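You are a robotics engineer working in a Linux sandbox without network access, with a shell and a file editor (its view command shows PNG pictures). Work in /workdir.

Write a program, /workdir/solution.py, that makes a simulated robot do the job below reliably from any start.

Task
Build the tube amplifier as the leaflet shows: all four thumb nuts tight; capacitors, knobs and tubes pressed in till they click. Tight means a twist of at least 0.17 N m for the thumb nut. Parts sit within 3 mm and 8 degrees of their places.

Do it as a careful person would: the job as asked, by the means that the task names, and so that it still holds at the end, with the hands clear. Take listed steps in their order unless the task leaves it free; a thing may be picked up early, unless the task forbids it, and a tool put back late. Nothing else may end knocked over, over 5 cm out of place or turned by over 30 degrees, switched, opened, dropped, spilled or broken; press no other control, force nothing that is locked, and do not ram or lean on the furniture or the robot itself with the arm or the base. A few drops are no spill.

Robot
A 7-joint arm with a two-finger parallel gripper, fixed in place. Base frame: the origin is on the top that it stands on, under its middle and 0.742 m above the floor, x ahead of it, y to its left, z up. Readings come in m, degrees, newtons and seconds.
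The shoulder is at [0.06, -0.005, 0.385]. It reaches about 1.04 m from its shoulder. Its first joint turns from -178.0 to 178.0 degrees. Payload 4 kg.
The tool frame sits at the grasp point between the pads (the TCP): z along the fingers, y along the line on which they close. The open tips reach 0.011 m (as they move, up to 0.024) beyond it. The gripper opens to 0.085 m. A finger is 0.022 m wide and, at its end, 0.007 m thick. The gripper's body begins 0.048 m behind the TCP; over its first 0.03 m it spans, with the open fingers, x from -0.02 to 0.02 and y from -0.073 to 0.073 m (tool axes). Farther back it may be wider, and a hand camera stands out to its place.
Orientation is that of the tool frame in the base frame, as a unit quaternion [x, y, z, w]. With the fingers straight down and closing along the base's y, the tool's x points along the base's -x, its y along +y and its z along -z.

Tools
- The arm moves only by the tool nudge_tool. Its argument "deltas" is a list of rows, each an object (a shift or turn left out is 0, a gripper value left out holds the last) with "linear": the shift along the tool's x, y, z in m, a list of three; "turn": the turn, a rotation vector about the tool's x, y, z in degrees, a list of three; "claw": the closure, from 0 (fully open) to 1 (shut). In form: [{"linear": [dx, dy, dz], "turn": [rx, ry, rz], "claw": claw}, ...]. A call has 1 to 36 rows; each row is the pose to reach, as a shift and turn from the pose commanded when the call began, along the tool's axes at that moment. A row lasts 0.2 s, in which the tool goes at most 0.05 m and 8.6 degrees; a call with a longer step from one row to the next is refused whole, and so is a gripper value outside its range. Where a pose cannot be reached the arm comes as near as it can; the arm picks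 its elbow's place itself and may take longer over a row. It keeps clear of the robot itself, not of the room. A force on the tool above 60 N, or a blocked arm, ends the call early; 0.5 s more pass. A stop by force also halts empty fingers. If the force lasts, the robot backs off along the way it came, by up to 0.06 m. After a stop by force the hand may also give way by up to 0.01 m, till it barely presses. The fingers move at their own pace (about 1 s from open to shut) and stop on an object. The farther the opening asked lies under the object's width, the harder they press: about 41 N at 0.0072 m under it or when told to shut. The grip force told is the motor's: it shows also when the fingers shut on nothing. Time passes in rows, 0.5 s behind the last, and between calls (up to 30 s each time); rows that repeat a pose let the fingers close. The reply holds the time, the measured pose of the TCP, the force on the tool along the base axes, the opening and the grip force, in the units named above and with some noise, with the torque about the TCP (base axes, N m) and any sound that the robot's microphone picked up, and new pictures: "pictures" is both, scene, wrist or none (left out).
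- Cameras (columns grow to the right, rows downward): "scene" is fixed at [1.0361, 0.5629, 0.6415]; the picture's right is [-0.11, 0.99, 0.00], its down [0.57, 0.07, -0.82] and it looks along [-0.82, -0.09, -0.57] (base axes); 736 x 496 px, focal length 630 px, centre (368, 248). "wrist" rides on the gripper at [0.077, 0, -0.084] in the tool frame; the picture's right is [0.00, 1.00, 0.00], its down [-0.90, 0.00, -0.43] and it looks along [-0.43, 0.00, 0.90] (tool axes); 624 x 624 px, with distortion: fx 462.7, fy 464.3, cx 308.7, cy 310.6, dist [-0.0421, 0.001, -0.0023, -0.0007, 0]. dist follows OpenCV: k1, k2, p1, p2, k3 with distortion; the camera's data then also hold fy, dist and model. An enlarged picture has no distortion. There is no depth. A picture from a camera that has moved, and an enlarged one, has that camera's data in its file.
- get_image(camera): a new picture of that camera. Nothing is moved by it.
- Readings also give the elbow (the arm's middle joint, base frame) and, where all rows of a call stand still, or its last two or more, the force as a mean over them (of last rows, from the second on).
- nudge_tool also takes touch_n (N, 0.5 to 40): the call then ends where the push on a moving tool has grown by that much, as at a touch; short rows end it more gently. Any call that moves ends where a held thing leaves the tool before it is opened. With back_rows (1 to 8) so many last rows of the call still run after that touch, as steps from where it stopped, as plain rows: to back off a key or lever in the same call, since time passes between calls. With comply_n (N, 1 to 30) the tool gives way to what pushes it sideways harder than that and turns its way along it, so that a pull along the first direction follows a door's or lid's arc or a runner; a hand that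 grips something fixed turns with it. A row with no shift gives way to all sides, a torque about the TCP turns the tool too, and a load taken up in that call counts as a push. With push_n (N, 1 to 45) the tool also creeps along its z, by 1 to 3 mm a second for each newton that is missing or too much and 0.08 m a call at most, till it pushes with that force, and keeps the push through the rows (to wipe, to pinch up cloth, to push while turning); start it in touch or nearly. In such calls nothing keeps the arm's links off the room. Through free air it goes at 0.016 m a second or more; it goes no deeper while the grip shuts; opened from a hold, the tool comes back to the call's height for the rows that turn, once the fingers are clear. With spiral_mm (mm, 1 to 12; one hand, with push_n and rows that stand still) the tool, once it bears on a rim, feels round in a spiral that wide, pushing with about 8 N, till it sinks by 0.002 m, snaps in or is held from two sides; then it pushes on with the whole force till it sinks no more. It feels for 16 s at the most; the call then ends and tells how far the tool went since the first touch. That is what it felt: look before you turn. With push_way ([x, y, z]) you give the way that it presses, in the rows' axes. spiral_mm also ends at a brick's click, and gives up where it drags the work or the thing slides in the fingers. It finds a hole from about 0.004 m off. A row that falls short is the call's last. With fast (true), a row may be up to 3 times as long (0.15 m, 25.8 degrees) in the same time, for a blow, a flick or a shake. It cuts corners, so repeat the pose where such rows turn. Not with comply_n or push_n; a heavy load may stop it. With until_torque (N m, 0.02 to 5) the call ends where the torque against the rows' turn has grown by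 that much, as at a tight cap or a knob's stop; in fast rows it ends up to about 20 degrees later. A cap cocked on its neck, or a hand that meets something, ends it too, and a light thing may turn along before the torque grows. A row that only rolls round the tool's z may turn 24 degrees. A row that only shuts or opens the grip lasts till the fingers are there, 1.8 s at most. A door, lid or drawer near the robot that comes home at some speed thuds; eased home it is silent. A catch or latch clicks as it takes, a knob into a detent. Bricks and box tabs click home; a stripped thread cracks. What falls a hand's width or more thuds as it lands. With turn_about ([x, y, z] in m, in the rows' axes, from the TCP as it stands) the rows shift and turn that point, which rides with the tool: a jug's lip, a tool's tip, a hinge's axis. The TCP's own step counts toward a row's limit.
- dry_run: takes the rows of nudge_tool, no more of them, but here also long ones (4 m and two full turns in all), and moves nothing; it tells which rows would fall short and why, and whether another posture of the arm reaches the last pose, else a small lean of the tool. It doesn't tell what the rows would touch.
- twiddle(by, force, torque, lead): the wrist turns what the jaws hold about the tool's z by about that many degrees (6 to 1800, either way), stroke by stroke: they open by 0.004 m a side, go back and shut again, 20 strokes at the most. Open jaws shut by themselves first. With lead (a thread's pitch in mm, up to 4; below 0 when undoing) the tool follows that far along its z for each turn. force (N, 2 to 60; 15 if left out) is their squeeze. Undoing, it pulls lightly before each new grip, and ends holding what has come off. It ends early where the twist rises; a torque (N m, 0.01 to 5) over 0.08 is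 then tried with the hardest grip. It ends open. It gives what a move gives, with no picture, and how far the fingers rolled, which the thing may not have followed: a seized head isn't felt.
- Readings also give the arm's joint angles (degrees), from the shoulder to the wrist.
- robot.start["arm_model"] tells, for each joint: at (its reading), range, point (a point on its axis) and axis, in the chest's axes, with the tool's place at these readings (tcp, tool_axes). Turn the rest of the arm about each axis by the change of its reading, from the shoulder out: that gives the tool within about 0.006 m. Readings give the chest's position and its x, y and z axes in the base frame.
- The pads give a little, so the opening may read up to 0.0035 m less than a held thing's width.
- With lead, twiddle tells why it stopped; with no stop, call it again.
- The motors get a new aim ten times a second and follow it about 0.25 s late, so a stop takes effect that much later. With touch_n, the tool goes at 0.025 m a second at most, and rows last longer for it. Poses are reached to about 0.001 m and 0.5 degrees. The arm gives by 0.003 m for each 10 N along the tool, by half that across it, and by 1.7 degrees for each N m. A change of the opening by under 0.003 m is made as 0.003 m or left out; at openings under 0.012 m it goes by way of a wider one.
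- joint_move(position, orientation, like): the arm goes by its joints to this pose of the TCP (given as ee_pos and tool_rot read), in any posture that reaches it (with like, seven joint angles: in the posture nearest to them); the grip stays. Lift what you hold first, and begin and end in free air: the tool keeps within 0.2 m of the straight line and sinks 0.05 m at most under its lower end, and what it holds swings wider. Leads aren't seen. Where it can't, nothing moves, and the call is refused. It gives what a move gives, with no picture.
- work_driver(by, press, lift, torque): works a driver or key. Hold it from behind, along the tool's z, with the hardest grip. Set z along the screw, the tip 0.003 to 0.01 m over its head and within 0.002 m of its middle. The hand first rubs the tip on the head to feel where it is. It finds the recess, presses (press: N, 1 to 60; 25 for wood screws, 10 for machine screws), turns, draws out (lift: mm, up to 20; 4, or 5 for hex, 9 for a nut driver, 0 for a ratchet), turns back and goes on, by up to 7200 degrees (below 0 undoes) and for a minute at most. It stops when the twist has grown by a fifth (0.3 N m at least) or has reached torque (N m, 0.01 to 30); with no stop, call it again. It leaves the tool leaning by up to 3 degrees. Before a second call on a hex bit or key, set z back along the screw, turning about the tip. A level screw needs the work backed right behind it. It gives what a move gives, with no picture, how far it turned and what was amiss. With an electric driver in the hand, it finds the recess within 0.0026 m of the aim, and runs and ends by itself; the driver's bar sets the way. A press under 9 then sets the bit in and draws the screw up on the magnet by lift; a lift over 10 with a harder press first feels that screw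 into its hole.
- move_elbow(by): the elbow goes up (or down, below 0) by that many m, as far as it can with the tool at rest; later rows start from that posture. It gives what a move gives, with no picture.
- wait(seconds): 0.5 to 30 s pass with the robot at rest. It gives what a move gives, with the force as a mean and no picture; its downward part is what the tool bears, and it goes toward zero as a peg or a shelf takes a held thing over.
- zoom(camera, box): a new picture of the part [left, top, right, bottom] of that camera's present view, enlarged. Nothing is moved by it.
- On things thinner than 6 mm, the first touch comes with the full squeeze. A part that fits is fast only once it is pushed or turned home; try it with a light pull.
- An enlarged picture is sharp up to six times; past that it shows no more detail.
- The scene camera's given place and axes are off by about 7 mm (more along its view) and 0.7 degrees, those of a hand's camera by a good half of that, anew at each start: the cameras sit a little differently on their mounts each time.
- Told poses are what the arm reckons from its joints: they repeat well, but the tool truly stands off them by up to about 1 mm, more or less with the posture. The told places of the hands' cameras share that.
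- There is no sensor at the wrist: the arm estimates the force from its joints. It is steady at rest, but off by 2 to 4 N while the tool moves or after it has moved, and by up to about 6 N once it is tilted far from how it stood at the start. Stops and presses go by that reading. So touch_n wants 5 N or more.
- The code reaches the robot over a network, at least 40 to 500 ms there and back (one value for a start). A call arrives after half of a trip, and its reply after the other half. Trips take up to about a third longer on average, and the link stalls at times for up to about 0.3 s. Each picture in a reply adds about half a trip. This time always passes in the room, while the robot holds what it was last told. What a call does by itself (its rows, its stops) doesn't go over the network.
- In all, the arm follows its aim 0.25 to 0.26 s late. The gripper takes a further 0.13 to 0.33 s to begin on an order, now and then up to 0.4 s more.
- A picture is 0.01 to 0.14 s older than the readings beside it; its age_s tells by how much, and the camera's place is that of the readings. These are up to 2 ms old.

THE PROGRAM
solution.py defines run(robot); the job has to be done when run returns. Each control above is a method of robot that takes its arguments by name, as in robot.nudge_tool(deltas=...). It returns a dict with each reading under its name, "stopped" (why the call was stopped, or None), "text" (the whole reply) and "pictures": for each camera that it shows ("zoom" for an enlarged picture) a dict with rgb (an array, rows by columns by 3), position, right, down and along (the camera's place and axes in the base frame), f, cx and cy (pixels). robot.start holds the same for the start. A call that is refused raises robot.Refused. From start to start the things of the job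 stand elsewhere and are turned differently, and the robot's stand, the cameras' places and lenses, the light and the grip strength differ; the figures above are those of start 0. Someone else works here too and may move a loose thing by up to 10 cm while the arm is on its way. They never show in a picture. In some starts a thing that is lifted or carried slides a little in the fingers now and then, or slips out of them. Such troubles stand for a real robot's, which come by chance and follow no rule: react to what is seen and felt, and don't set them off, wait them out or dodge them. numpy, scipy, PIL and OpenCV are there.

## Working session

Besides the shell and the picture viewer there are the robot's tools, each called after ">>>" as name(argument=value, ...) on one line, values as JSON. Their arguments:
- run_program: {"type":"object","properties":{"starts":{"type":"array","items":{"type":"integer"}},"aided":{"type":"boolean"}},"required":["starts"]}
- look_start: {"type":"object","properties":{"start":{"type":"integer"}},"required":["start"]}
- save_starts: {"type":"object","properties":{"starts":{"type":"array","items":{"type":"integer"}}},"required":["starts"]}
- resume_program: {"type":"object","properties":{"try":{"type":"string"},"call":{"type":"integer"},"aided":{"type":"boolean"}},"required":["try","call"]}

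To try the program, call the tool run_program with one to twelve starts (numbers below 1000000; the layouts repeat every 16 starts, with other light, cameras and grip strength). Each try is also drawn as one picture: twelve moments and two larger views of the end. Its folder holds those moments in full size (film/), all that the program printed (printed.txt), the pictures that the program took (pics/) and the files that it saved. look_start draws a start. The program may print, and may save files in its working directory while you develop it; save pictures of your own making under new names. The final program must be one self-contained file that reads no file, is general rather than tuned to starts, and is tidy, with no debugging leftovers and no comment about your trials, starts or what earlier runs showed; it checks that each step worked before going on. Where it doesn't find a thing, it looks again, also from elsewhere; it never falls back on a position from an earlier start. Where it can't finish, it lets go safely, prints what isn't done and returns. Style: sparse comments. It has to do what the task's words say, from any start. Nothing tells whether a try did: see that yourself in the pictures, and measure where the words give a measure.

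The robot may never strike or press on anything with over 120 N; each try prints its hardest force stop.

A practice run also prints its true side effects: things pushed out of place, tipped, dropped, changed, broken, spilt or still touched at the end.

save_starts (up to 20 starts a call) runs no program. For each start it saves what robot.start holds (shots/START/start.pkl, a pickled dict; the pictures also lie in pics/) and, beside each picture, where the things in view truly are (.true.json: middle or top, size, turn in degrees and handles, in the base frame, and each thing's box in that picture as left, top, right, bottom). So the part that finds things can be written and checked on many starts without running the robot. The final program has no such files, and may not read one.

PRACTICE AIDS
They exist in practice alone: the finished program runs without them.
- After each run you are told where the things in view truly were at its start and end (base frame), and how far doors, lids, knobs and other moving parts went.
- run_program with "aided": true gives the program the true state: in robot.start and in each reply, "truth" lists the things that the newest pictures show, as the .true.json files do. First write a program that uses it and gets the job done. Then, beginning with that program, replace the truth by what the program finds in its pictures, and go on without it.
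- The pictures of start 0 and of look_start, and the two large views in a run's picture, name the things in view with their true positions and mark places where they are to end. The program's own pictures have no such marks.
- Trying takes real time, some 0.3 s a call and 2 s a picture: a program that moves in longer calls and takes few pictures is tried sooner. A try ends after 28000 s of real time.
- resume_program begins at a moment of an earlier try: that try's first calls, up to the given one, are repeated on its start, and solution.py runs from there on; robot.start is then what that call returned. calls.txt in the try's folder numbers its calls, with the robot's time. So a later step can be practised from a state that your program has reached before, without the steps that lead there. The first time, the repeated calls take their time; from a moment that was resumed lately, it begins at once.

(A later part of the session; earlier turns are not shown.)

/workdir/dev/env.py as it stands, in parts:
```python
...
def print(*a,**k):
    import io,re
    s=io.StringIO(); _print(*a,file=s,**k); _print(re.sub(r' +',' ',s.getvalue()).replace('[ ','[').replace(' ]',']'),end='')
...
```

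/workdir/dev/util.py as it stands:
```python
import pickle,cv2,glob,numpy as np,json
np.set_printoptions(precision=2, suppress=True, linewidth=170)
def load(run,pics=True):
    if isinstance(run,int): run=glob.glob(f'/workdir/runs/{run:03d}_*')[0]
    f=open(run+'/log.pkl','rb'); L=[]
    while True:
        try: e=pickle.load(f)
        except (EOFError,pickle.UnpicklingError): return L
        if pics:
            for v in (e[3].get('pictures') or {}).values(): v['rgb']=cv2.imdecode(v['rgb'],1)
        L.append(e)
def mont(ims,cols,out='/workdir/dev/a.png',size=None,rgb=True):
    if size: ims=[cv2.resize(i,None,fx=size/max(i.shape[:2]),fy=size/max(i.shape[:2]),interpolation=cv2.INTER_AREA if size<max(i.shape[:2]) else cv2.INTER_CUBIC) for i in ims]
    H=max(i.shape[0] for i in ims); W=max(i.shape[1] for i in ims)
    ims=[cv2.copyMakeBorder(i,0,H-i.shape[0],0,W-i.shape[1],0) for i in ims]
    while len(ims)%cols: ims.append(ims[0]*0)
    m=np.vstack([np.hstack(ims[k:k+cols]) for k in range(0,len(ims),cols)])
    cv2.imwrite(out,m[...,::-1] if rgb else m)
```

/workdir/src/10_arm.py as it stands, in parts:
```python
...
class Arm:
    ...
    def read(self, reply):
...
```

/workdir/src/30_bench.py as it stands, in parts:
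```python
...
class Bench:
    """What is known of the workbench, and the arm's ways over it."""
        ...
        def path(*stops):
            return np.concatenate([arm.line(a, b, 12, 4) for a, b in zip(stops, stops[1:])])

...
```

>>> run_program(starts=[124,3,316,237,349,347,318,217,214,254,207,326], aided=true)

```text
start 124: the program ran to its end; ended at 172 s after 86 calls; force stops 0; side effects: none; picture: runs/040_start124/film.png
truly, at the start (base frame, m): amplifier plinth middle [0.427, 0.361, 0.044], turned 9.0 degrees; circuit board middle [0.159, 0.391, 0.03], turned 9.0 degrees; cover plate middle [0.691, 0.418, 0.026], turned 9.0 degrees; brass spacer middle [0.106, 0.246, 0.021], turned 9.0 degrees; brass spacer middle [0.155, 0.254, 0.021], turned 9.0 degrees; brass spacer middle [0.293, 0.284, 0.021], turned 22.0 degrees; brass spacer middle [0.404, 0.114, 0.012], turned 136.0 degrees; capacitor middle [0.269, 0.484, 0.016], turned 175.0 degrees; capacitor middle [0.463, 0.471, 0.016], turned -49.0 degrees; thumb nut middle [0.636, 0.141, 0.004], turned 30.0 degrees; thumb nut middle [0.765, 0.226, 0.004], turned 168.0 degrees; thumb nut middle [0.786, 0.3, 0.013], turned -112.0 degrees; thumb nut middle [0.706, 0.193, 0.004], turned -106.0 degrees; amplifier tube middle [0.548, 0.519, 0.021], turned -166.0 degrees; amplifier tube middle [0.713, 0.588, 0.017], turned 58.0 degrees; control knob middle [0.33, 0.233, 0.016], turned -33.0 degrees
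truly, at the end (base frame, m): amplifier plinth middle [0.427, 0.361, 0.044], turned 9.0 degrees; circuit board middle [0.159, 0.391, 0.03], turned 9.0 degrees; cover plate middle [0.691, 0.418, 0.026], turned 9.0 degrees; brass spacer middle [0.106, 0.246, 0.021], turned 9.0 degrees; brass spacer middle [0.155, 0.254, 0.021], turned 9.0 degrees; brass spacer middle [0.293, 0.284, 0.021], turned 22.0 degrees; brass spacer middle [0.404, 0.114, 0.012], turned 136.0 degrees; capacitor middle [0.269, 0.484, 0.016], turned 175.0 degrees; capacitor middle [0.463, 0.471, 0.016], turned -49.0 degrees; thumb nut middle [0.636, 0.141, 0.004], turned 30.0 degrees; thumb nut middle [0.765, 0.226, 0.004], turned 168.0 degrees; thumb nut middle [0.786, 0.3, 0.013], turned -112.0 degrees; thumb nut middle [0.706, 0.193, 0.004], turned -106.0 degrees; amplifier tube middle [0.548, 0.519, 0.021], turned -166.0 degrees; amplifier tube middle [0.713, 0.588, 0.017], turned 58.0 degrees; control knob middle [0.33, 0.233, 0.016], turned -33.0 degrees

start 3: the program ran to its end; ended at 189 s after 92 calls; force stops 0; side effects: none; picture: runs/040_start3/film.png
truly, at the start (base frame, m): amplifier plinth middle [0.413, 0.408, 0.046], turned 10.0 degrees; circuit board middle [0.144, 0.43, 0.032], turned 10.0 degrees; cover plate middle [0.675, 0.471, 0.027], turned 10.0 degrees; brass spacer middle [0.177, 0.193, 0.006], turned 9.0 degrees; brass spacer middle [0.144, 0.293, 0.023], turned 10.0 degrees; brass spacer middle [0.477, 0.182, 0.014], turned -100.0 degrees; brass spacer middle [0.353, 0.206, 0.014], turned -111.0 degrees; capacitor middle [0.38, 0.534, 0.018], turned -34.0 degrees; capacitor middle [0.3, 0.54, 0.018], turned 44.0 degrees; thumb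 nut middle [0.623, 0.321, 0.015], turned -74.0 degrees; thumb nut middle [0.634, 0.253, 0.006], turned -81.0 degrees; thumb nut middle [0.847, 0.361, 0.015], turned 163.0 degrees; thumb nut middle [0.671, 0.152, 0.006], turned -98.0 degrees; amplifier tube middle [0.484, 0.568, 0.022], turned 19.0 degrees; amplifier tube middle [0.641, 0.576, 0.047], turned 10.0 degrees; control knob middle [0.284, 0.155, 0.008], turned 141.0 degrees
truly, at the end (base frame, m): amplifier plinth middle [0.413, 0.408, 0.046], turned 10.0 degrees; circuit board middle [0.144, 0.43, 0.032], turned 10.0 degrees; cover plate middle [0.675, 0.471, 0.027], turned 10.0 degrees; brass spacer middle [0.177, 0.193, 0.006], turned 9.0 degrees; brass spacer middle [0.144, 0.293, 0.023], turned 10.0 degrees; brass spacer middle [0.477, 0.182, 0.014], turned -100.0 degrees; brass spacer middle [0.353, 0.206, 0.014], turned -111.0 degrees; capacitor middle [0.38, 0.534, 0.018], turned -34.0 degrees; capacitor middle [0.3, 0.54, 0.018], turned 44.0 degrees; thumb nut middle [0.623, 0.321, 0.015], turned -74.0 degrees; thumb nut middle [0.634, 0.253, 0.006], turned -81.0 degrees; thumb nut middle [0.847, 0.361, 0.015], turned 163.0 degrees; thumb nut middle [0.671, 0.152, 0.006], turned -98.0 degrees; amplifier tube middle [0.484, 0.568, 0.022], turned 19.0 degrees; amplifier tube middle [0.641, 0.576, 0.047], turned 10.0 degrees; control knob middle [0.284, 0.155, 0.008], turned 141.0 degrees

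start 316: the program ran to its end; ended at 202 s after 89 calls; force stops 0; side effects: none; picture: runs/040_start316/film.png
truly, at the start (base frame, m): amplifier plinth middle [0.427, 0.361, 0.044], turned 9.0 degrees; circuit board middle [0.159, 0.391, 0.03], turned 9.0 degrees; cover plate middle [0.691, 0.418, 0.026], turned 9.0 degrees; brass spacer middle [0.106, 0.246, 0.021], turned 9.0 degrees; brass spacer middle [0.155, 0.254, 0.021], turned 9.0 degrees; brass spacer middle [0.293, 0.284, 0.021], turned 22.0 degrees; brass spacer middle [0.404, 0.114, 0.012], turned 136.0 degrees; capacitor middle [0.269, 0.484, 0.016], turned 175.0 degrees; capacitor middle [0.463, 0.471, 0.016], turned -49.0 degrees; thumb nut middle [0.636, 0.141, 0.004], turned 30.0 degrees; thumb nut middle [0.765, 0.226, 0.004], turned 168.0 degrees; thumb nut middle [0.786, 0.3, 0.013], turned -112.0 degrees; thumb nut middle [0.706, 0.193, 0.004], turned -106.0 degrees; amplifier tube middle [0.548, 0.519, 0.021], turned -166.0 degrees; amplifier tube middle [0.713, 0.588, 0.017], turned 58.0 degrees; control knob middle [0.33, 0.233, 0.016], turned -33.0 degrees
truly, at the end (base frame, m): amplifier plinth middle [0.427, 0.361, 0.044], turned 9.0 degrees; circuit board middle [0.159, 0.391, 0.03], turned 9.0 degrees; cover plate middle [0.691, 0.418, 0.026], turned 9.0 degrees; brass spacer middle [0.106, 0.246, 0.021], turned 9.0 degrees; brass spacer middle [0.155, 0.254, 0.021], turned 9.0 degrees; brass spacer middle [0.293, 0.284, 0.021], turned 22.0 degrees; brass spacer middle [0.404, 0.114, 0.012], turned 136.0 degrees; capacitor middle [0.269, 0.484, 0.016], turned 175.0 degrees; capacitor middle [0.463, 0.471, 0.016], turned -49.0 degrees; thumb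 nut middle [0.636, 0.141, 0.004], turned 30.0 degrees; thumb nut middle [0.765, 0.226, 0.004], turned 168.0 degrees; thumb nut middle [0.786, 0.3, 0.013], turned -112.0 degrees; thumb nut middle [0.706, 0.193, 0.004], turned -106.0 degrees; amplifier tube middle [0.548, 0.519, 0.021], turned -166.0 degrees; amplifier tube middle [0.713, 0.588, 0.017], turned 58.0 degrees; control knob middle [0.33, 0.233, 0.016], turned -33.0 degrees

start 237: the program ran to its end; ended at 178 s after 88 calls; force stops 0; side effects: none; picture: runs/040_start237/film.png
truly, at the start (base frame, m): amplifier plinth middle [0.412, 0.417, 0.039], turned 13.0 degrees; circuit board middle [0.143, 0.427, 0.025], turned 13.0 degrees; cover plate middle [0.672, 0.493, 0.021], turned 13.0 degrees; brass spacer middle [0.101, 0.278, 0.016], turned 13.0 degrees; brass spacer middle [0.149, 0.29, 0.016], turned 13.0 degrees; brass spacer middle [0.338, 0.21, 0.007], turned 68.0 degrees; brass spacer middle [0.464, 0.175, 0.007], turned -60.0 degrees; capacitor middle [0.478, 0.557, 0.011], turned 41.0 degrees; capacitor middle [0.254, 0.538, 0.011], turned -69.0 degrees; thumb nut middle [0.631, 0.299, -0.001], turned -152.0 degrees; thumb nut middle [0.639, 0.357, 0.008], turned 147.0 degrees; thumb nut middle [0.731, 0.192, -0.001], turned 6.0 degrees; thumb nut middle [0.715, 0.326, 0.005], turned -59.0 degrees; amplifier tube middle [0.423, 0.533, 0.016], turned 151.0 degrees; amplifier tube middle [0.616, 0.758, 0.007], turned 101.0 degrees; control knob middle [0.552, 0.224, 0.002], turned -130.0 degrees
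truly, at the end (base frame, m): amplifier plinth middle [0.412, 0.417, 0.039], turned 13.0 degrees; circuit board middle [0.143, 0.427, 0.025], turned 13.0 degrees; cover plate middle [0.672, 0.493, 0.021], turned 13.0 degrees; brass spacer middle [0.101, 0.278, 0.016], turned 13.0 degrees; brass spacer middle [0.149, 0.29, 0.016], turned 13.0 degrees; brass spacer middle [0.338, 0.21, 0.007], turned 68.0 degrees; brass spacer middle [0.464, 0.175, 0.007], turned -60.0 degrees; capacitor middle [0.478, 0.557, 0.011], turned 41.0 degrees; capacitor middle [0.254, 0.538, 0.011], turned -69.0 degrees; thumb nut middle [0.631, 0.299, -0.001], turned -152.0 degrees; thumb nut middle [0.639, 0.357, 0.008], turned 147.0 degrees; thumb nut middle [0.731, 0.192, -0.001], turned 6.0 degrees; thumb nut middle [0.715, 0.326, 0.005], turned -59.0 degrees; amplifier tube middle [0.423, 0.533, 0.016], turned 151.0 degrees; amplifier tube middle [0.616, 0.758, 0.007], turned 101.0 degrees; control knob middle [0.552, 0.224, 0.002], turned -130.0 degrees

start 349: the program did not end by itself; ended at 44 s after 35 calls; force stops 0; side effects: none; picture: runs/040_start349/film.png
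truly, at the start (base frame, m): amplifier plinth middle [0.412, 0.417, 0.039], turned 13.0 degrees; circuit board middle [0.143, 0.427, 0.025], turned 13.0 degrees; cover plate middle [0.672, 0.493, 0.021], turned 13.0 degrees; brass spacer middle [0.101, 0.278, 0.016], turned 13.0 degrees; brass spacer middle [0.149, 0.29, 0.016], turned 13.0 degrees; brass spacer middle [0.338, 0.21, 0.007], turned 68.0 degrees; brass spacer middle [0.464, 0.175, 0.007], turned -60.0 degrees; capacitor middle [0.478, 0.557, 0.011], turned 41.0 degrees; capacitor middle [0.254, 0.538, 0.011], turned -69.0 degrees; thumb nut middle [0.631, 0.299, -0.001], turned -152.0 degrees; thumb nut middle [0.639, 0.357, 0.008], turned 147.0 degrees; thumb nut middle [0.731, 0.192, -0.001], turned 6.0 degrees; thumb nut middle [0.715, 0.326, 0.005], turned -59.0 degrees; amplifier tube middle [0.423, 0.533, 0.016], turned 151.0 degrees; amplifier tube middle [0.616, 0.758, 0.007], turned 101.0 degrees; control knob middle [0.552, 0.224, 0.002], turned -130.0 degrees
truly, at the end (base frame, m): amplifier plinth middle [0.412, 0.417, 0.039], turned 13.0 degrees; circuit board middle [0.143, 0.427, 0.025], turned 13.0 degrees; cover plate middle [0.672, 0.493, 0.021], turned 13.0 degrees; brass spacer middle [0.101, 0.278, 0.016], turned 13.0 degrees; brass spacer middle [0.149, 0.29, 0.016], turned 13.0 degrees; brass spacer middle [0.338, 0.21, 0.007], turned 68.0 degrees; brass spacer middle [0.464, 0.175, 0.007], turned -60.0 degrees; capacitor middle [0.478, 0.557, 0.011], turned 41.0 degrees; capacitor middle [0.254, 0.538, 0.011], turned -69.0 degrees; thumb nut middle [0.631, 0.299, -0.001], turned -152.0 degrees; thumb nut middle [0.639, 0.357, 0.008], turned 147.0 degrees; thumb nut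 middle [0.731, 0.192, -0.001], turned 6.0 degrees; thumb nut middle [0.715, 0.326, 0.005], turned -59.0 degrees; amplifier tube middle [0.423, 0.533, 0.016], turned 151.0 degrees; amplifier tube middle [0.616, 0.758, 0.007], turned 101.0 degrees; control knob middle [0.552, 0.224, 0.002], turned -130.0 degrees

start 347: the program did not end by itself; ended at 53 s after 36 calls; force stops 0; side effects: none; picture: runs/040_start347/film.png
truly, at the start (base frame, m): amplifier plinth middle [0.262, 0.495, 0.04], turned 32.0 degrees; circuit board middle [0.004, 0.419, 0.026], turned 32.0 degrees; cover plate middle [0.484, 0.649, 0.021], turned 32.0 degrees; brass spacer middle [0.011, 0.264, 0.017], turned 32.0 degrees; brass spacer middle [0.053, 0.29, 0.017], turned 32.0 degrees; brass spacer middle [0.173, 0.349, 0.017], turned -163.0 degrees; brass spacer middle [0.335, 0.226, 0.008], turned -87.0 degrees; capacitor middle [0.152, 0.391, 0.012], turned -82.0 degrees; capacitor middle [0.153, 0.546, 0.012], turned 61.0 degrees; thumb nut middle [0.515, 0.373, 0.0], turned 152.0 degrees; thumb nut middle [0.721, 0.584, 0.0], turned -166.0 degrees; thumb nut middle [0.645, 0.573, 0.009], turned -58.0 degrees; thumb nut middle [0.595, 0.48, 0.0], turned 136.0 degrees; amplifier tube middle [0.297, 0.673, 0.016], turned 66.0 degrees; amplifier tube middle [0.35, 0.812, 0.007], turned -23.0 degrees; control knob middle [0.214, 0.314, 0.011], turned 84.0 degrees
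truly, at the end (base frame, m): amplifier plinth middle [0.262, 0.495, 0.04], turned 32.0 degrees; circuit board middle [0.004, 0.419, 0.026], turned 32.0 degrees; cover plate middle [0.484, 0.649, 0.021], turned 32.0 degrees; brass spacer middle [0.011, 0.264, 0.017], turned 32.0 degrees; brass spacer middle [0.053, 0.29, 0.017], turned 32.0 degrees; brass spacer middle [0.173, 0.349, 0.017], turned -163.0 degrees; brass spacer middle [0.335, 0.226, 0.008], turned -87.0 degrees; capacitor middle [0.152, 0.391, 0.012], turned -82.0 degrees; capacitor middle [0.153, 0.546, 0.012], turned 61.0 degrees; thumb nut middle [0.515, 0.373, 0.0], turned 152.0 degrees; thumb nut middle [0.721, 0.584, 0.0], turned -166.0 degrees; thumb nut middle [0.645, 0.573, 0.009], turned -58.0 degrees; thumb nut middle [0.595, 0.48, 0.0], turned 136.0 degrees; amplifier tube middle [0.297, 0.673, 0.016], turned 66.0 degrees; amplifier tube middle [0.35, 0.812, 0.007], turned -23.0 degrees; control knob middle [0.214, 0.314, 0.011], turned 84.0 degrees

start 318: the program ran to its end; ended at 254 s after 115 calls; force stops 0; side effects: none; picture: runs/040_start318/film.png
truly, at the start (base frame, m): amplifier plinth middle [0.366, 0.422, 0.043], turned -167.0 degrees; circuit board middle [0.077, 0.424, 0.029], turned 12.0 degrees; cover plate middle [0.607, 0.482, 0.025], turned 12.0 degrees; brass spacer middle [0.033, 0.276, 0.02], turned 12.0 degrees; brass spacer middle [0.082, 0.286, 0.02], turned 12.0 degrees; brass spacer middle [0.376, 0.249, 0.011], turned 31.0 degrees; brass spacer middle [0.334, 0.215, 0.011], turned -10.0 degrees; capacitor middle [0.315, 0.53, 0.015], turned 109.0 degrees; capacitor middle [0.348, 0.544, 0.017], turned 12.0 degrees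; thumb nut middle [0.572, 0.301, 0.009], turned -100.0 degrees; thumb nut middle [0.591, 0.372, 0.012], turned 12.0 degrees; thumb nut middle [0.682, 0.323, 0.009], turned -122.0 degrees; thumb nut middle [0.621, 0.297, 0.003], turned 94.0 degrees; amplifier tube middle [0.403, 0.566, 0.019], turned -112.0 degrees; amplifier tube middle [0.558, 0.625, 0.019], turned -171.0 degrees; control knob middle [0.441, 0.226, 0.006], turned 140.0 degrees
truly, at the end (base frame, m): amplifier plinth middle [0.366, 0.422, 0.043], turned -167.0 degrees; circuit board middle [0.077, 0.424, 0.029], turned 12.0 degrees; cover plate middle [0.607, 0.482, 0.025], turned 12.0 degrees; brass spacer middle [0.033, 0.276, 0.02], turned 12.0 degrees; brass spacer middle [0.082, 0.286, 0.02], turned 12.0 degrees; brass spacer middle [0.376, 0.249, 0.011], turned 31.0 degrees; brass spacer middle [0.334, 0.215, 0.011], turned -10.0 degrees; capacitor middle [0.315, 0.53, 0.015], turned 109.0 degrees; capacitor middle [0.348, 0.544, 0.017], turned 12.0 degrees; thumb nut middle [0.572, 0.301, 0.009], turned -100.0 degrees; thumb nut middle [0.591, 0.372, 0.012], turned 12.0 degrees; thumb nut middle [0.682, 0.323, 0.009], turned -122.0 degrees; thumb nut middle [0.621, 0.297, 0.003], turned 94.0 degrees; amplifier tube middle [0.403, 0.566, 0.019], turned -112.0 degrees; amplifier tube middle [0.558, 0.625, 0.019], turned -171.0 degrees; control knob middle [0.441, 0.226, 0.006], turned 140.0 degrees

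start 217: the program did not end by itself; ended at 55 s after 35 calls; force stops 0; side effects: none; picture: runs/040_start217/film.png
truly, at the start (base frame, m): amplifier plinth middle [0.222, 0.518, 0.045], turned 34.0 degrees; circuit board middle [-0.034, 0.433, 0.032], turned 34.0 degrees; cover plate middle [0.438, 0.68, 0.027], turned 34.0 degrees; brass spacer middle [-0.022, 0.279, 0.023], turned 34.0 degrees; brass spacer middle [0.02, 0.306, 0.023], turned 34.0 degrees; brass spacer middle [0.151, 0.268, 0.006], turned 35.0 degrees; brass spacer middle [0.252, 0.385, 0.023], turned 136.0 degrees; capacitor middle [0.031, 0.562, 0.018], turned -116.0 degrees; capacitor middle [0.138, 0.608, 0.018], turned -33.0 degrees; thumb nut middle [0.469, 0.422, 0.006], turned -163.0 degrees; thumb nut middle [0.519, 0.478, 0.006], turned 65.0 degrees; thumb nut middle [0.603, 0.601, 0.015], turned -65.0 degrees; thumb nut middle [0.485, 0.562, 0.015], turned 91.0 degrees; amplifier tube middle [0.17, 0.654, 0.022], turned -164.0 degrees; amplifier tube middle [0.365, 0.763, 0.046], turned 34.0 degrees; control knob middle [0.362, 0.411, 0.008], turned 114.0 degrees
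truly, at the end (base frame, m): amplifier plinth middle [0.222, 0.518, 0.045], turned 34.0 degrees; circuit board middle [-0.034, 0.433, 0.032], turned 34.0 degrees; cover plate middle [0.438, 0.68, 0.027], turned 34.0 degrees; brass spacer middle [-0.022, 0.279, 0.023], turned 34.0 degrees; brass spacer middle [0.02, 0.306, 0.023], turned 34.0 degrees; brass spacer middle [0.151, 0.268, 0.006], turned 35.0 degrees; brass spacer middle [0.252, 0.385, 0.023], turned 136.0 degrees; capacitor middle [0.031, 0.562, 0.018], turned -116.0 degrees; capacitor middle [0.138, 0.608, 0.018], turned -33.0 degrees; thumb nut middle [0.469, 0.422, 0.006], turned -163.0 degrees; thumb nut middle [0.519, 0.478, 0.006], turned 65.0 degrees; thumb nut middle [0.603, 0.601, 0.015], turned -65.0 degrees; thumb nut middle [0.485, 0.562, 0.015], turned 91.0 degrees; amplifier tube middle [0.17, 0.654, 0.022], turned -164.0 degrees; amplifier tube middle [0.365, 0.763, 0.046], turned 34.0 degrees; control knob middle [0.362, 0.411, 0.008], turned 114.0 degrees

start 214: the program did not end by itself; ended at 55 s after 34 calls; force stops 0; side effects: none; picture: runs/040_start214/film.png
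truly, at the start (base frame, m): amplifier plinth middle [0.493, 0.274, 0.044], turned -5.0 degrees; circuit board middle [0.239, 0.364, 0.03], turned -5.0 degrees; cover plate middle [0.763, 0.267, 0.026], turned -5.0 degrees; brass spacer middle [0.154, 0.235, 0.021], turned -5.0 degrees; brass spacer middle [0.204, 0.231, 0.021], turned -5.0 degrees; brass spacer middle [0.369, 0.072, 0.012], turned -41.0 degrees; brass spacer middle [0.34, 0.095, 0.012], turned -2.0 degrees; capacitor middle [0.538, 0.384, 0.016], turned -149.0 degrees; capacitor middle [0.635, 0.402, 0.016], turned -123.0 degrees; thumb nut middle [0.641, 0.156, 0.013], turned -28.0 degrees; thumb nut middle [0.711, 0.004, 0.004], turned -95.0 degrees; thumb nut middle [0.732, 0.108, 0.013], turned -4.0 degrees; thumb nut middle [0.879, 0.12, 0.013], turned 113.0 degrees; amplifier tube middle [0.687, 0.384, 0.045], turned -5.0 degrees; amplifier tube middle [0.769, 0.417, 0.02], turned 2.0 degrees; control knob middle [0.354, 0.116, 0.009], turned 179.0 degrees
truly, at the end (base frame, m): amplifier plinth middle [0.493, 0.274, 0.044], turned -5.0 degrees; circuit board middle [0.239, 0.364, 0.03], turned -5.0 degrees; cover plate middle [0.763, 0.267, 0.026], turned -5.0 degrees; brass spacer middle [0.154, 0.235, 0.021], turned -5.0 degrees; brass spacer middle [0.204, 0.231, 0.021], turned -5.0 degrees; brass spacer middle [0.369, 0.072, 0.012], turned -41.0 degrees; brass spacer middle [0.34, 0.095, 0.012], turned -2.0 degrees; capacitor middle [0.538, 0.384, 0.016], turned -149.0 degrees; capacitor middle [0.635, 0.402, 0.016], turned -123.0 degrees; thumb nut middle [0.641, 0.156, 0.013], turned -28.0 degrees; thumb nut middle [0.711, 0.004, 0.004], turned -95.0 degrees; thumb nut middle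 [0.732, 0.108, 0.013], turned -4.0 degrees; thumb nut middle [0.879, 0.12, 0.013], turned 113.0 degrees; amplifier tube middle [0.687, 0.384, 0.045], turned -5.0 degrees; amplifier tube middle [0.769, 0.417, 0.02], turned 2.0 degrees; control knob middle [0.354, 0.116, 0.009], turned 179.0 degrees

start 254: the program ran to its end; ended at 184 s after 84 calls; force stops 0; side effects: none; picture: runs/040_start254/film.png
truly, at the start (base frame, m): amplifier plinth middle [0.366, 0.422, 0.043], turned -167.0 degrees; circuit board middle [0.077, 0.424, 0.029], turned 12.0 degrees; cover plate middle [0.607, 0.482, 0.025], turned 12.0 degrees; brass spacer middle [0.033, 0.276, 0.02], turned 12.0 degrees; brass spacer middle [0.082, 0.286, 0.02], turned 12.0 degrees; brass spacer middle [0.376, 0.249, 0.011], turned 31.0 degrees; brass spacer middle [0.334, 0.215, 0.011], turned -10.0 degrees; capacitor middle [0.315, 0.53, 0.015], turned 109.0 degrees; capacitor middle [0.348, 0.544, 0.017], turned 12.0 degrees; thumb nut middle [0.572, 0.301, 0.009], turned -100.0 degrees; thumb nut middle [0.591, 0.372, 0.012], turned 12.0 degrees; thumb nut middle [0.682, 0.323, 0.009], turned -122.0 degrees; thumb nut middle [0.621, 0.297, 0.003], turned 94.0 degrees; amplifier tube middle [0.403, 0.566, 0.019], turned -112.0 degrees; amplifier tube middle [0.558, 0.625, 0.019], turned -171.0 degrees; control knob middle [0.441, 0.226, 0.006], turned 140.0 degrees
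truly, at the end (base frame, m): amplifier plinth middle [0.366, 0.422, 0.043], turned -167.0 degrees; circuit board middle [0.077, 0.424, 0.029], turned 12.0 degrees; cover plate middle [0.607, 0.482, 0.025], turned 12.0 degrees; brass spacer middle [0.033, 0.276, 0.02], turned 12.0 degrees; brass spacer middle [0.082, 0.286, 0.02], turned 12.0 degrees; brass spacer middle [0.376, 0.249, 0.011], turned 31.0 degrees; brass spacer middle [0.334, 0.215, 0.011], turned -10.0 degrees; capacitor middle [0.315, 0.53, 0.015], turned 109.0 degrees; capacitor middle [0.348, 0.544, 0.017], turned 12.0 degrees; thumb nut middle [0.572, 0.301, 0.009], turned -100.0 degrees; thumb nut middle [0.591, 0.372, 0.012], turned 12.0 degrees; thumb nut middle [0.682, 0.323, 0.009], turned -122.0 degrees; thumb nut middle [0.621, 0.297, 0.003], turned 94.0 degrees; amplifier tube middle [0.403, 0.566, 0.019], turned -112.0 degrees; amplifier tube middle [0.558, 0.625, 0.019], turned -171.0 degrees; control knob middle [0.441, 0.226, 0.006], turned 140.0 degrees

start 207: the program ran to its end; ended at 161 s after 83 calls; force stops 0; side effects: none; picture: runs/040_start207/film.png
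truly, at the start (base frame, m): amplifier plinth middle [0.45, 0.268, 0.042], turned 0.0 degrees; circuit board middle [0.206, 0.389, 0.029], turned -3.0 degrees; cover plate middle [0.733, 0.31, 0.024], turned -3.0 degrees; brass spacer middle [0.125, 0.258, 0.02], turned -3.0 degrees; brass spacer middle [0.175, 0.256, 0.02], turned -3.0 degrees; brass spacer middle [0.245, 0.173, 0.02], turned 116.0 degrees; brass spacer middle [0.275, 0.251, 0.02], turned -3.0 degrees; capacitor middle [0.398, 0.462, 0.015], turned -111.0 degrees; capacitor middle [0.602, 0.409, 0.015], turned 179.0 degrees; thumb nut middle [0.627, 0.069, 0.003], turned -33.0 degrees; thumb nut middle [0.846, 0.159, 0.012], turned -42.0 degrees; thumb nut middle [0.773, 0.137, 0.009], turned 175.0 degrees; thumb nut middle [0.73, 0.152, 0.012], turned 96.0 degrees; amplifier tube middle [0.548, 0.445, 0.019], turned 69.0 degrees; amplifier tube middle [0.723, 0.421, 0.043], turned -3.0 degrees; control knob middle [0.467, 0.095, 0.005], turned 157.0 degrees
truly, at the end (base frame, m): amplifier plinth middle [0.45, 0.268, 0.042], turned 0.0 degrees; circuit board middle [0.206, 0.389, 0.029], turned -3.0 degrees; cover plate middle [0.733, 0.31, 0.024], turned -3.0 degrees; brass spacer middle [0.125, 0.258, 0.02], turned -3.0 degrees; brass spacer middle [0.175, 0.256, 0.02], turned -3.0 degrees; brass spacer middle [0.245, 0.173, 0.02], turned 116.0 degrees; brass spacer middle [0.275, 0.251, 0.02], turned -3.0 degrees; capacitor middle [0.398, 0.462, 0.015], turned -111.0 degrees; capacitor middle [0.602, 0.409, 0.015], turned 179.0 degrees; thumb nut middle [0.627, 0.069, 0.003], turned -33.0 degrees; thumb nut middle [0.846, 0.159, 0.012], turned -42.0 degrees; thumb nut middle [0.773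, 0.137, 0.009], turned 175.0 degrees; thumb nut middle [0.73, 0.152, 0.012], turned 96.0 degrees; amplifier tube middle [0.548, 0.445, 0.019], turned 69.0 degrees; amplifier tube middle [0.723, 0.421, 0.043], turned -3.0 degrees; control knob middle [0.467, 0.095, 0.005], turned 157.0 degrees

start 326: the program ran to its end; ended at 176 s after 87 calls; force stops 0; side effects: none; picture: runs/040_start326/film.png
truly, at the start (base frame, m): amplifier plinth middle [0.493, 0.274, 0.044], turned -5.0 degrees; circuit board middle [0.239, 0.364, 0.03], turned -5.0 degrees; cover plate middle [0.763, 0.267, 0.026], turned -5.0 degrees; brass spacer middle [0.154, 0.235, 0.021], turned -5.0 degrees; brass spacer middle [0.204, 0.231, 0.021], turned -5.0 degrees; brass spacer middle [0.369, 0.072, 0.012], turned -41.0 degrees; brass spacer middle [0.34, 0.095, 0.012], turned -2.0 degrees; capacitor middle [0.538, 0.384, 0.016], turned -149.0 degrees; capacitor middle [0.635, 0.402, 0.016], turned -123.0 degrees; thumb nut middle [0.641, 0.156, 0.013], turned -28.0 degrees; thumb nut middle [0.711, 0.004, 0.004], turned -95.0 degrees; thumb nut middle [0.732, 0.108, 0.013], turned -4.0 degrees; thumb nut middle [0.879, 0.12, 0.013], turned 113.0 degrees; amplifier tube middle [0.687, 0.384, 0.045], turned -5.0 degrees; amplifier tube middle [0.769, 0.417, 0.02], turned 2.0 degrees; control knob middle [0.354, 0.116, 0.009], turned 179.0 degrees
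truly, at the end (base frame, m): amplifier plinth middle [0.493, 0.274, 0.044], turned -5.0 degrees; circuit board middle [0.239, 0.364, 0.03], turned -5.0 degrees; cover plate middle [0.763, 0.267, 0.026], turned -5.0 degrees; brass spacer middle [0.154, 0.235, 0.021], turned -5.0 degrees; brass spacer middle [0.204, 0.231, 0.021], turned -5.0 degrees; brass spacer middle [0.369, 0.072, 0.012], turned -41.0 degrees; brass spacer middle [0.34, 0.095, 0.012], turned -2.0 degrees; capacitor middle [0.538, 0.384, 0.016], turned -149.0 degrees; capacitor middle [0.635, 0.402, 0.016], turned -123.0 degrees; thumb nut middle [0.641, 0.156, 0.013], turned -28.0 degrees; thumb nut middle [0.711, 0.004, 0.004], turned -95.0 degrees; thumb nut middle [0.732, 0.108, 0.013], turned -4.0 degrees; thumb nut middle [0.879, 0.12, 0.013], turned 113.0 degrees; amplifier tube middle [0.687, 0.384, 0.045], turned -5.0 degrees; amplifier tube middle [0.769, 0.417, 0.02], turned 2.0 degrees; control knob middle [0.354, 0.116, 0.009], turned 179.0 degrees
```

```bash
cd /workdir; for s in 349 347 217 214; do echo "--- $s"; ls runs/040_start$s; tail -c 600 runs/040_start$s/printed.txt; tail -c 500 runs/040_start$s/out.txt; tail -2 runs/040_start$s/calls.txt | cut -c1-200; done; free -m; ls -d runs/* | tail -14 | tr '\n' ' '
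```

```text
--- 349
calls.txt
film
film.png
log.pkl
out.txt
pics
printed.txt
solution.py
34 44.0 s nudge_tool
35 44.1 s zoom
--- 347
calls.txt
film
film.png
log.pkl
out.txt
pics
printed.txt
solution.py
STATE noway17 call 17
look there is no free way
 JOINTS 2 [83. 10. -14. 119. -5. 41. 58.]  JOINTS 1 [62. 24. -17. 102. -6. 39. 38.] S plinth 0.89 [0.2 -10.3 -0.] t0 h-0.0
S circuit board 0.99 [-259.9 59.6 -0.] t0 h0.0
S cover plate 0.97 [270.3 4.7 0.] t0 h-0.0
35 53.1 s nudge_tool
36 53.2 s zoom
--- 217
calls.txt
film
film.png
log.pkl
out.txt
pics
printed.txt
solution.py
STATE noway17 call 17
look there is no free way
 JOINTS 1 [69. 25. -17. 100. -3. 39. 29.] 34 54.4 s nudge_tool
35 54.6 s zoom
--- 214
calls.txt
film
film.png
log.pkl
out.txt
pics
printed.txt
solution.py
33 54.7 s nudge_tool
34 55.0 s zoom
               total        used        free      shared  buff/cache   available
Mem:            3984         402        2711          13        1108        3581
Swap:              0           0           0
runs/031_start126 runs/031_start127 runs/040_start124 runs/040_start207 runs/040_start214 runs/040_start217 runs/040_start237 runs/040_start254 runs/040_start3 runs/040_start316 runs/040_start318 runs/040_start326 runs/040_start347 runs/040_start349 
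```

```bash
cd /workdir; export OMP_NUM_THREADS=1; cat > dev/mem.py <<'EOF'
# peak traced memory per function:  mem.py script args
import sys,tracemalloc,types,runpy,resource,functools
sys.path.insert(0,'/workdir/dev')
import env as E
print('base',resource.getrusage(0).ru_maxrss//1024)
peak={}; stack=[]
def wrapf(name,f):
    @functools.wraps(f)
    def g(*a,**k):
        cur,pk=tracemalloc.get_traced_memory()
        for s in stack: s[1]=max(s[1],pk)
        tracemalloc.reset_peak(); stack.append([cur,cur])
        try: return f(*a,**k)
        finally:
            c2,pk=tracemalloc.get_traced_memory()
            for s in stack: s[1]=max(s[1],pk)
            c,p=stack.pop(); peak[name]=max(peak.get(name,0),p-c)
    return g
for n in 'survey find_things blobs guess_poses match_fingers fit_mount find_rectangle tilt_rectangle match_slab pockets plan_shove plan_move plan_regrasp room_cost reach_cost clearance free_spots add_parts seek'.split(): setattr(E,n,wrapf(n,getattr(E,n)))
E.Bench.look=wrapf('look',E.Bench.look); E.Arm.posture=wrapf('posture',E.Arm.posture)
tracemalloc.start(); sys.argv=sys.argv[1:]
runpy.run_path(sys.argv[0],run_name='__main__')
print({k:v>>20 for k,v in sorted(peak.items(),key=lambda x:-x[1])},'rss',resource.getrusage(0).ru_maxrss//1024)
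EOF
(timeout 550 python3 dev/mem.py dev/kin.py 1 2 > /tmp/k1.txt 2>&1 &); timeout 500 python3 dev/mem.py dev/surv.py 040_start326; sleep 100; cat /tmp/k1.txt
```

```text
base 79
040_start326 [0.5 0.4] -0.0 [0.6, 0.4, 0.9] itor:0/57,1/58 x0 nut:0/75,1/77,2/79,3/75 x12 knob:0/64,1/69,2/61 x27 tube:0/60,1/17,2/60,3/44 x27 acer:0/74,1/70,2/76,3/79 x38
{'survey': 464, 'match_fingers': 327, 'find_things': 92, 'find_rectangle': 53, 'match_slab': 52, 'blobs': 35, 'fit_mount': 23, 'guess_poses': 16} rss 701
base 79
1 (1, 1) left 0 puts 3 push 1 jm 1 aside [0, 0, 0, 0, 0, 0, 0, 0, 0, 0, 0, 0, 0, 0, 0] 0.5 140s HARD itor c10 p30 s0
{'plan_shove': 168, 'pockets': 168, 'room_cost': 164, 'clearance': 148, 'plan_move': 57, 'reach_cost': 44, 'posture': 39, 'look': 20, 'plan_regrasp': 16, 'free_spots': 4} rss 256
```

```bash
cd /workdir; for s in 124 3 316 237 318 254 207 326; do echo "--- $s"; python3 - <<EOF
import re
t=open('runs/040_start$s/out.txt').read()
t=re.sub(r'JOINTS \d+ \[[^\]]*\]','',t)
print(' '.join(f'{a}{n.split()[-1][:4]}{v}' for a,n,v in re.findall(r'S(\??) ([a-z ]+) ([\d.]+)',t)))
print('  ',' '.join(f'{n.split()[-1][:4]}{v}/u{u}/{e}' for n,v,u,e in re.findall(r'inspect ([a-z ]+) ([\d.]+).*? up (\S+) ?(?:ERR)?(.*)',t)))
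print('  ',[l.strip() for l in t.split('\n') if re.search('MISS|LOST|TROUB|survey|Error|look|studs',l)])
EOF
done
```

```text
--- 124
plin0.89 boar0.92 plat0.93 capa0.57 ?capa0.5 nut0.72 nut0.77 nut0.75 nut0.76 knob0.72 knob0.69 knob0.65 tube0.47 tube0.47 spac0.72 spac0.76 spac0.77 spac0.78
   capa0.71/u1.04/[0.5 0.6 0.3] capa0.73/u1.04/[0.6 -0.5 0.5] knob0.63/u1.82/[0.7 0.1 -0.2] knob0.61/u1.82/? knob0.69/u1.46/? tube0.51/u1/[0.4 -0.3 -0.9] tube0.54/u1/[0.7 -0.2 0.3] nut0.6/u1.0/[0.8 -0.4 0.2] spac0.79/u1.0/[0.6 0. 0.6]
   ['MISSING {}', 'studs 0.92 [-0.35 0.21 -0.] ERR[0.3 0.5 0.4] -0.2']
--- 3
plin0.91 boar0.99 plat1.0 capa0.61 capa0.62 nut0.76 nut0.74 nut0.75 nut0.65 knob0.73 knob0.71 knob0.69 tube0.49 ?tube0.41 spac0.72 spac0.73 spac0.82 ?spac0.53
   capa0.67/u-1.02/[0.2 -0.5 -0.1] capa0.66/u1.02/[1.1 0.4 0.5] knob0.66/u1.81/[0.2 -0.1 0.4] knob0.65/u1.81/? knob0.62/u1.83/? tube0.53/u1/[1. -0.7 0.3] tube0.62/u1/[0.7 -0.1 -0.4] nut0.62/u1.0/[1.2 -0.3 -0.2] spac0.76/u1.0/[0. -0.7 0.2]
   ['MISSING {}', 'studs 0.92 [0.31 0.3 -0.] ERR[0.2 -0.3 0.2] 0.3']
--- 316
plin0.88 boar0.99 plat0.97 capa0.63 capa0.69 nut0.8 nut0.77 nut0.78 nut0.77 knob0.76 knob0.73 ?knob0.58 tube0.5 ?tube0.42 spac0.7 spac0.76 spac0.79 spac0.76
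   capa0.76/u1.02/[-0.4 -0.7 0.4] capa0.78/u1.02/[0.1 0.5 0.5] knob0.67/u1.8/[0.2 0.1 -0.1] knob0.64/u1.81/? knob0.67/u-1.58/? tube0.52/u1/[-0.1 -0.5 -0.8] tube0.51/u1/[-0. -0.5 -0.2] nut0.64/u1.0/[-0.1 -0. 0.2] spac0.77/u1.0/[0. -0. 0.3]
   ['MISSING {}', 'studs 0.94 [0.2 0.03 -0.] ERR[-0.3 0.4 0.3] -0.2']
--- 237
plin0.95 boar0.98 plat0.87 capa0.6 capa0.55 nut0.77 nut0.74 nut0.77 nut0.74 knob0.72 knob0.74 knob0.73 tube0.56 ?tube0.45 spac0.72 spac0.71 spac0.8 spac0.8
   capa0.7/u0.87/[0.6 -0.1 1.] capa0.56/u-1.01/[-0. 0.1 0.9] knob0.65/u1.83/? knob0.67/u1.81/? knob0.64/u1.82/[0.3 0.8 0.5] tube0.55/u1/[-0.3 0.4 0.1] tube0.33/u1/[-0.9 -0.4 1.4] nut0.58/u1.0/[-0.2 0. 1.1] spac0.76/u1.0/[-0.1 0.5 1.4]
   ['MISSING {}', 'studs 0.91 [-0.2 0.21 -0.] ERR[0.4 0.6 0.8] 0.1']
--- 318
plin0.96 boar0.97 plat0.95 capa0.73 capa0.67 nut0.75 nut0.72 nut0.78 nut0.75 knob0.76 knob0.77 knob0.78 tube0.5 tube0.47 spac0.73 ?spac0.59 ?spac0.52 ?spac0.47 ?spac0.46 ?spac0.36 ?spac0.32 ?spac0.31
   capa0.78/u1.03/[0.3 -0.1 0.3] capa0.79/u1.82/[0.2 -0.1 -0.1] knob0.69/u1.82/[-0.4 -0.5 -0.8] knob0.69/u1.81/? knob0.7/u1.59/? tube0.53/u1/[-0.3 0.2 0.2] tube0.54/u1/[0.1 0.1 -0.3] nut0.67/u1.0/[0.5 -0.5 0.1] spac0.74/u1.0/[0.1 -0.3 -0.1]
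   ["MISSING {'spacer': 2}", 'studs 0.92 [0.18 -0.03 -0.] ERR[0.6 -0.1 -0.] 0.2']
--- 254
plin0.99 boar0.96 plat0.94 capa0.57 capa0.6 nut0.78 nut0.75 nut0.73 nut0.73 knob0.76 knob0.72 knob0.76 tube0.53 tube0.49 spac0.67 spac0.73 spac0.83 spac0.83
   capa0.75/u1.03/[0.4 -0. -0.1] capa0.74/u1.83/[0.4 -0.3 -0.6] knob0.67/u1.83/? knob0.66/u1.81/[-0.4 -0.5 -0.5] knob0.65/u1.6/? tube0.54/u1/[-0.1 0.1 0.3] tube0.5/u1/[-0.3 -0.2 -0.2] nut0.64/u1.0/[0.3 -0.5 -0.2] spac0.73/u1.0/[0.5 0.1 -0.1]
   ['MISSING {}', 'studs 0.92 [-0.19 0.36 -0.] ERR[0.3 0.2 -0.] 0.2']
--- 207
plin0.93 boar0.84 plat0.65 capa0.65 capa0.55 nut0.76 nut0.7 nut0.75 nut0.71 knob0.74 knob0.74 knob0.79 tube0.53 tube0.5 spac0.61 spac0.71 spac0.72 spac0.68
   capa0.75/u1.01/[0.9 -0.2 -0.4] capa0.49/u-1.01/[1.4 -0.1 -0.2] knob0.62/u1.75/[0.6 -0. 0.] knob0.56/u1.81/? knob0.63/u1.57/? tube0.62/u1/[0.5 -0.8 -0.] tube0.43/u1/[0.2 0.3 0.5] nut0.64/u1.0/[0.4 -1. -0.4] spac0.67/u1.0/[0.1 0.4 -0.8]
   ['MISSING {}', 'studs 0.74 [0.19 0.28 0.] ERR[0.4 -0. -0.7] -0.4']
--- 326
plin0.85 boar0.97 plat0.9 capa0.59 capa0.57 nut0.77 nut0.75 nut0.79 nut0.75 knob0.64 knob0.69 knob0.61 tube0.6 ?tube0.44 spac0.74 spac0.7 spac0.81 spac0.79
   capa0.74/u0.86/[-0.3 -0.1 0.2] capa0.74/u1.02/[-0.3 -0.4 0.] knob0.59/u1.82/? knob0.59/u1.81/? knob0.63/u1.54/[0.6 0.5 -0.1] tube0.65/u1/[0.5 -0.1 -0.3] tube0.47/u1/[0.5 -0. -0.3] nut0.63/u1.0/[0.2 -0.3 0.3] spac0.81/u1.0/[0.5 -0. -0.2]
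   ['MISSING {}', 'studs 0.97 [-0.1 0.1 0.] ERR[0.3 -0.3 0.1] 0.4']
```

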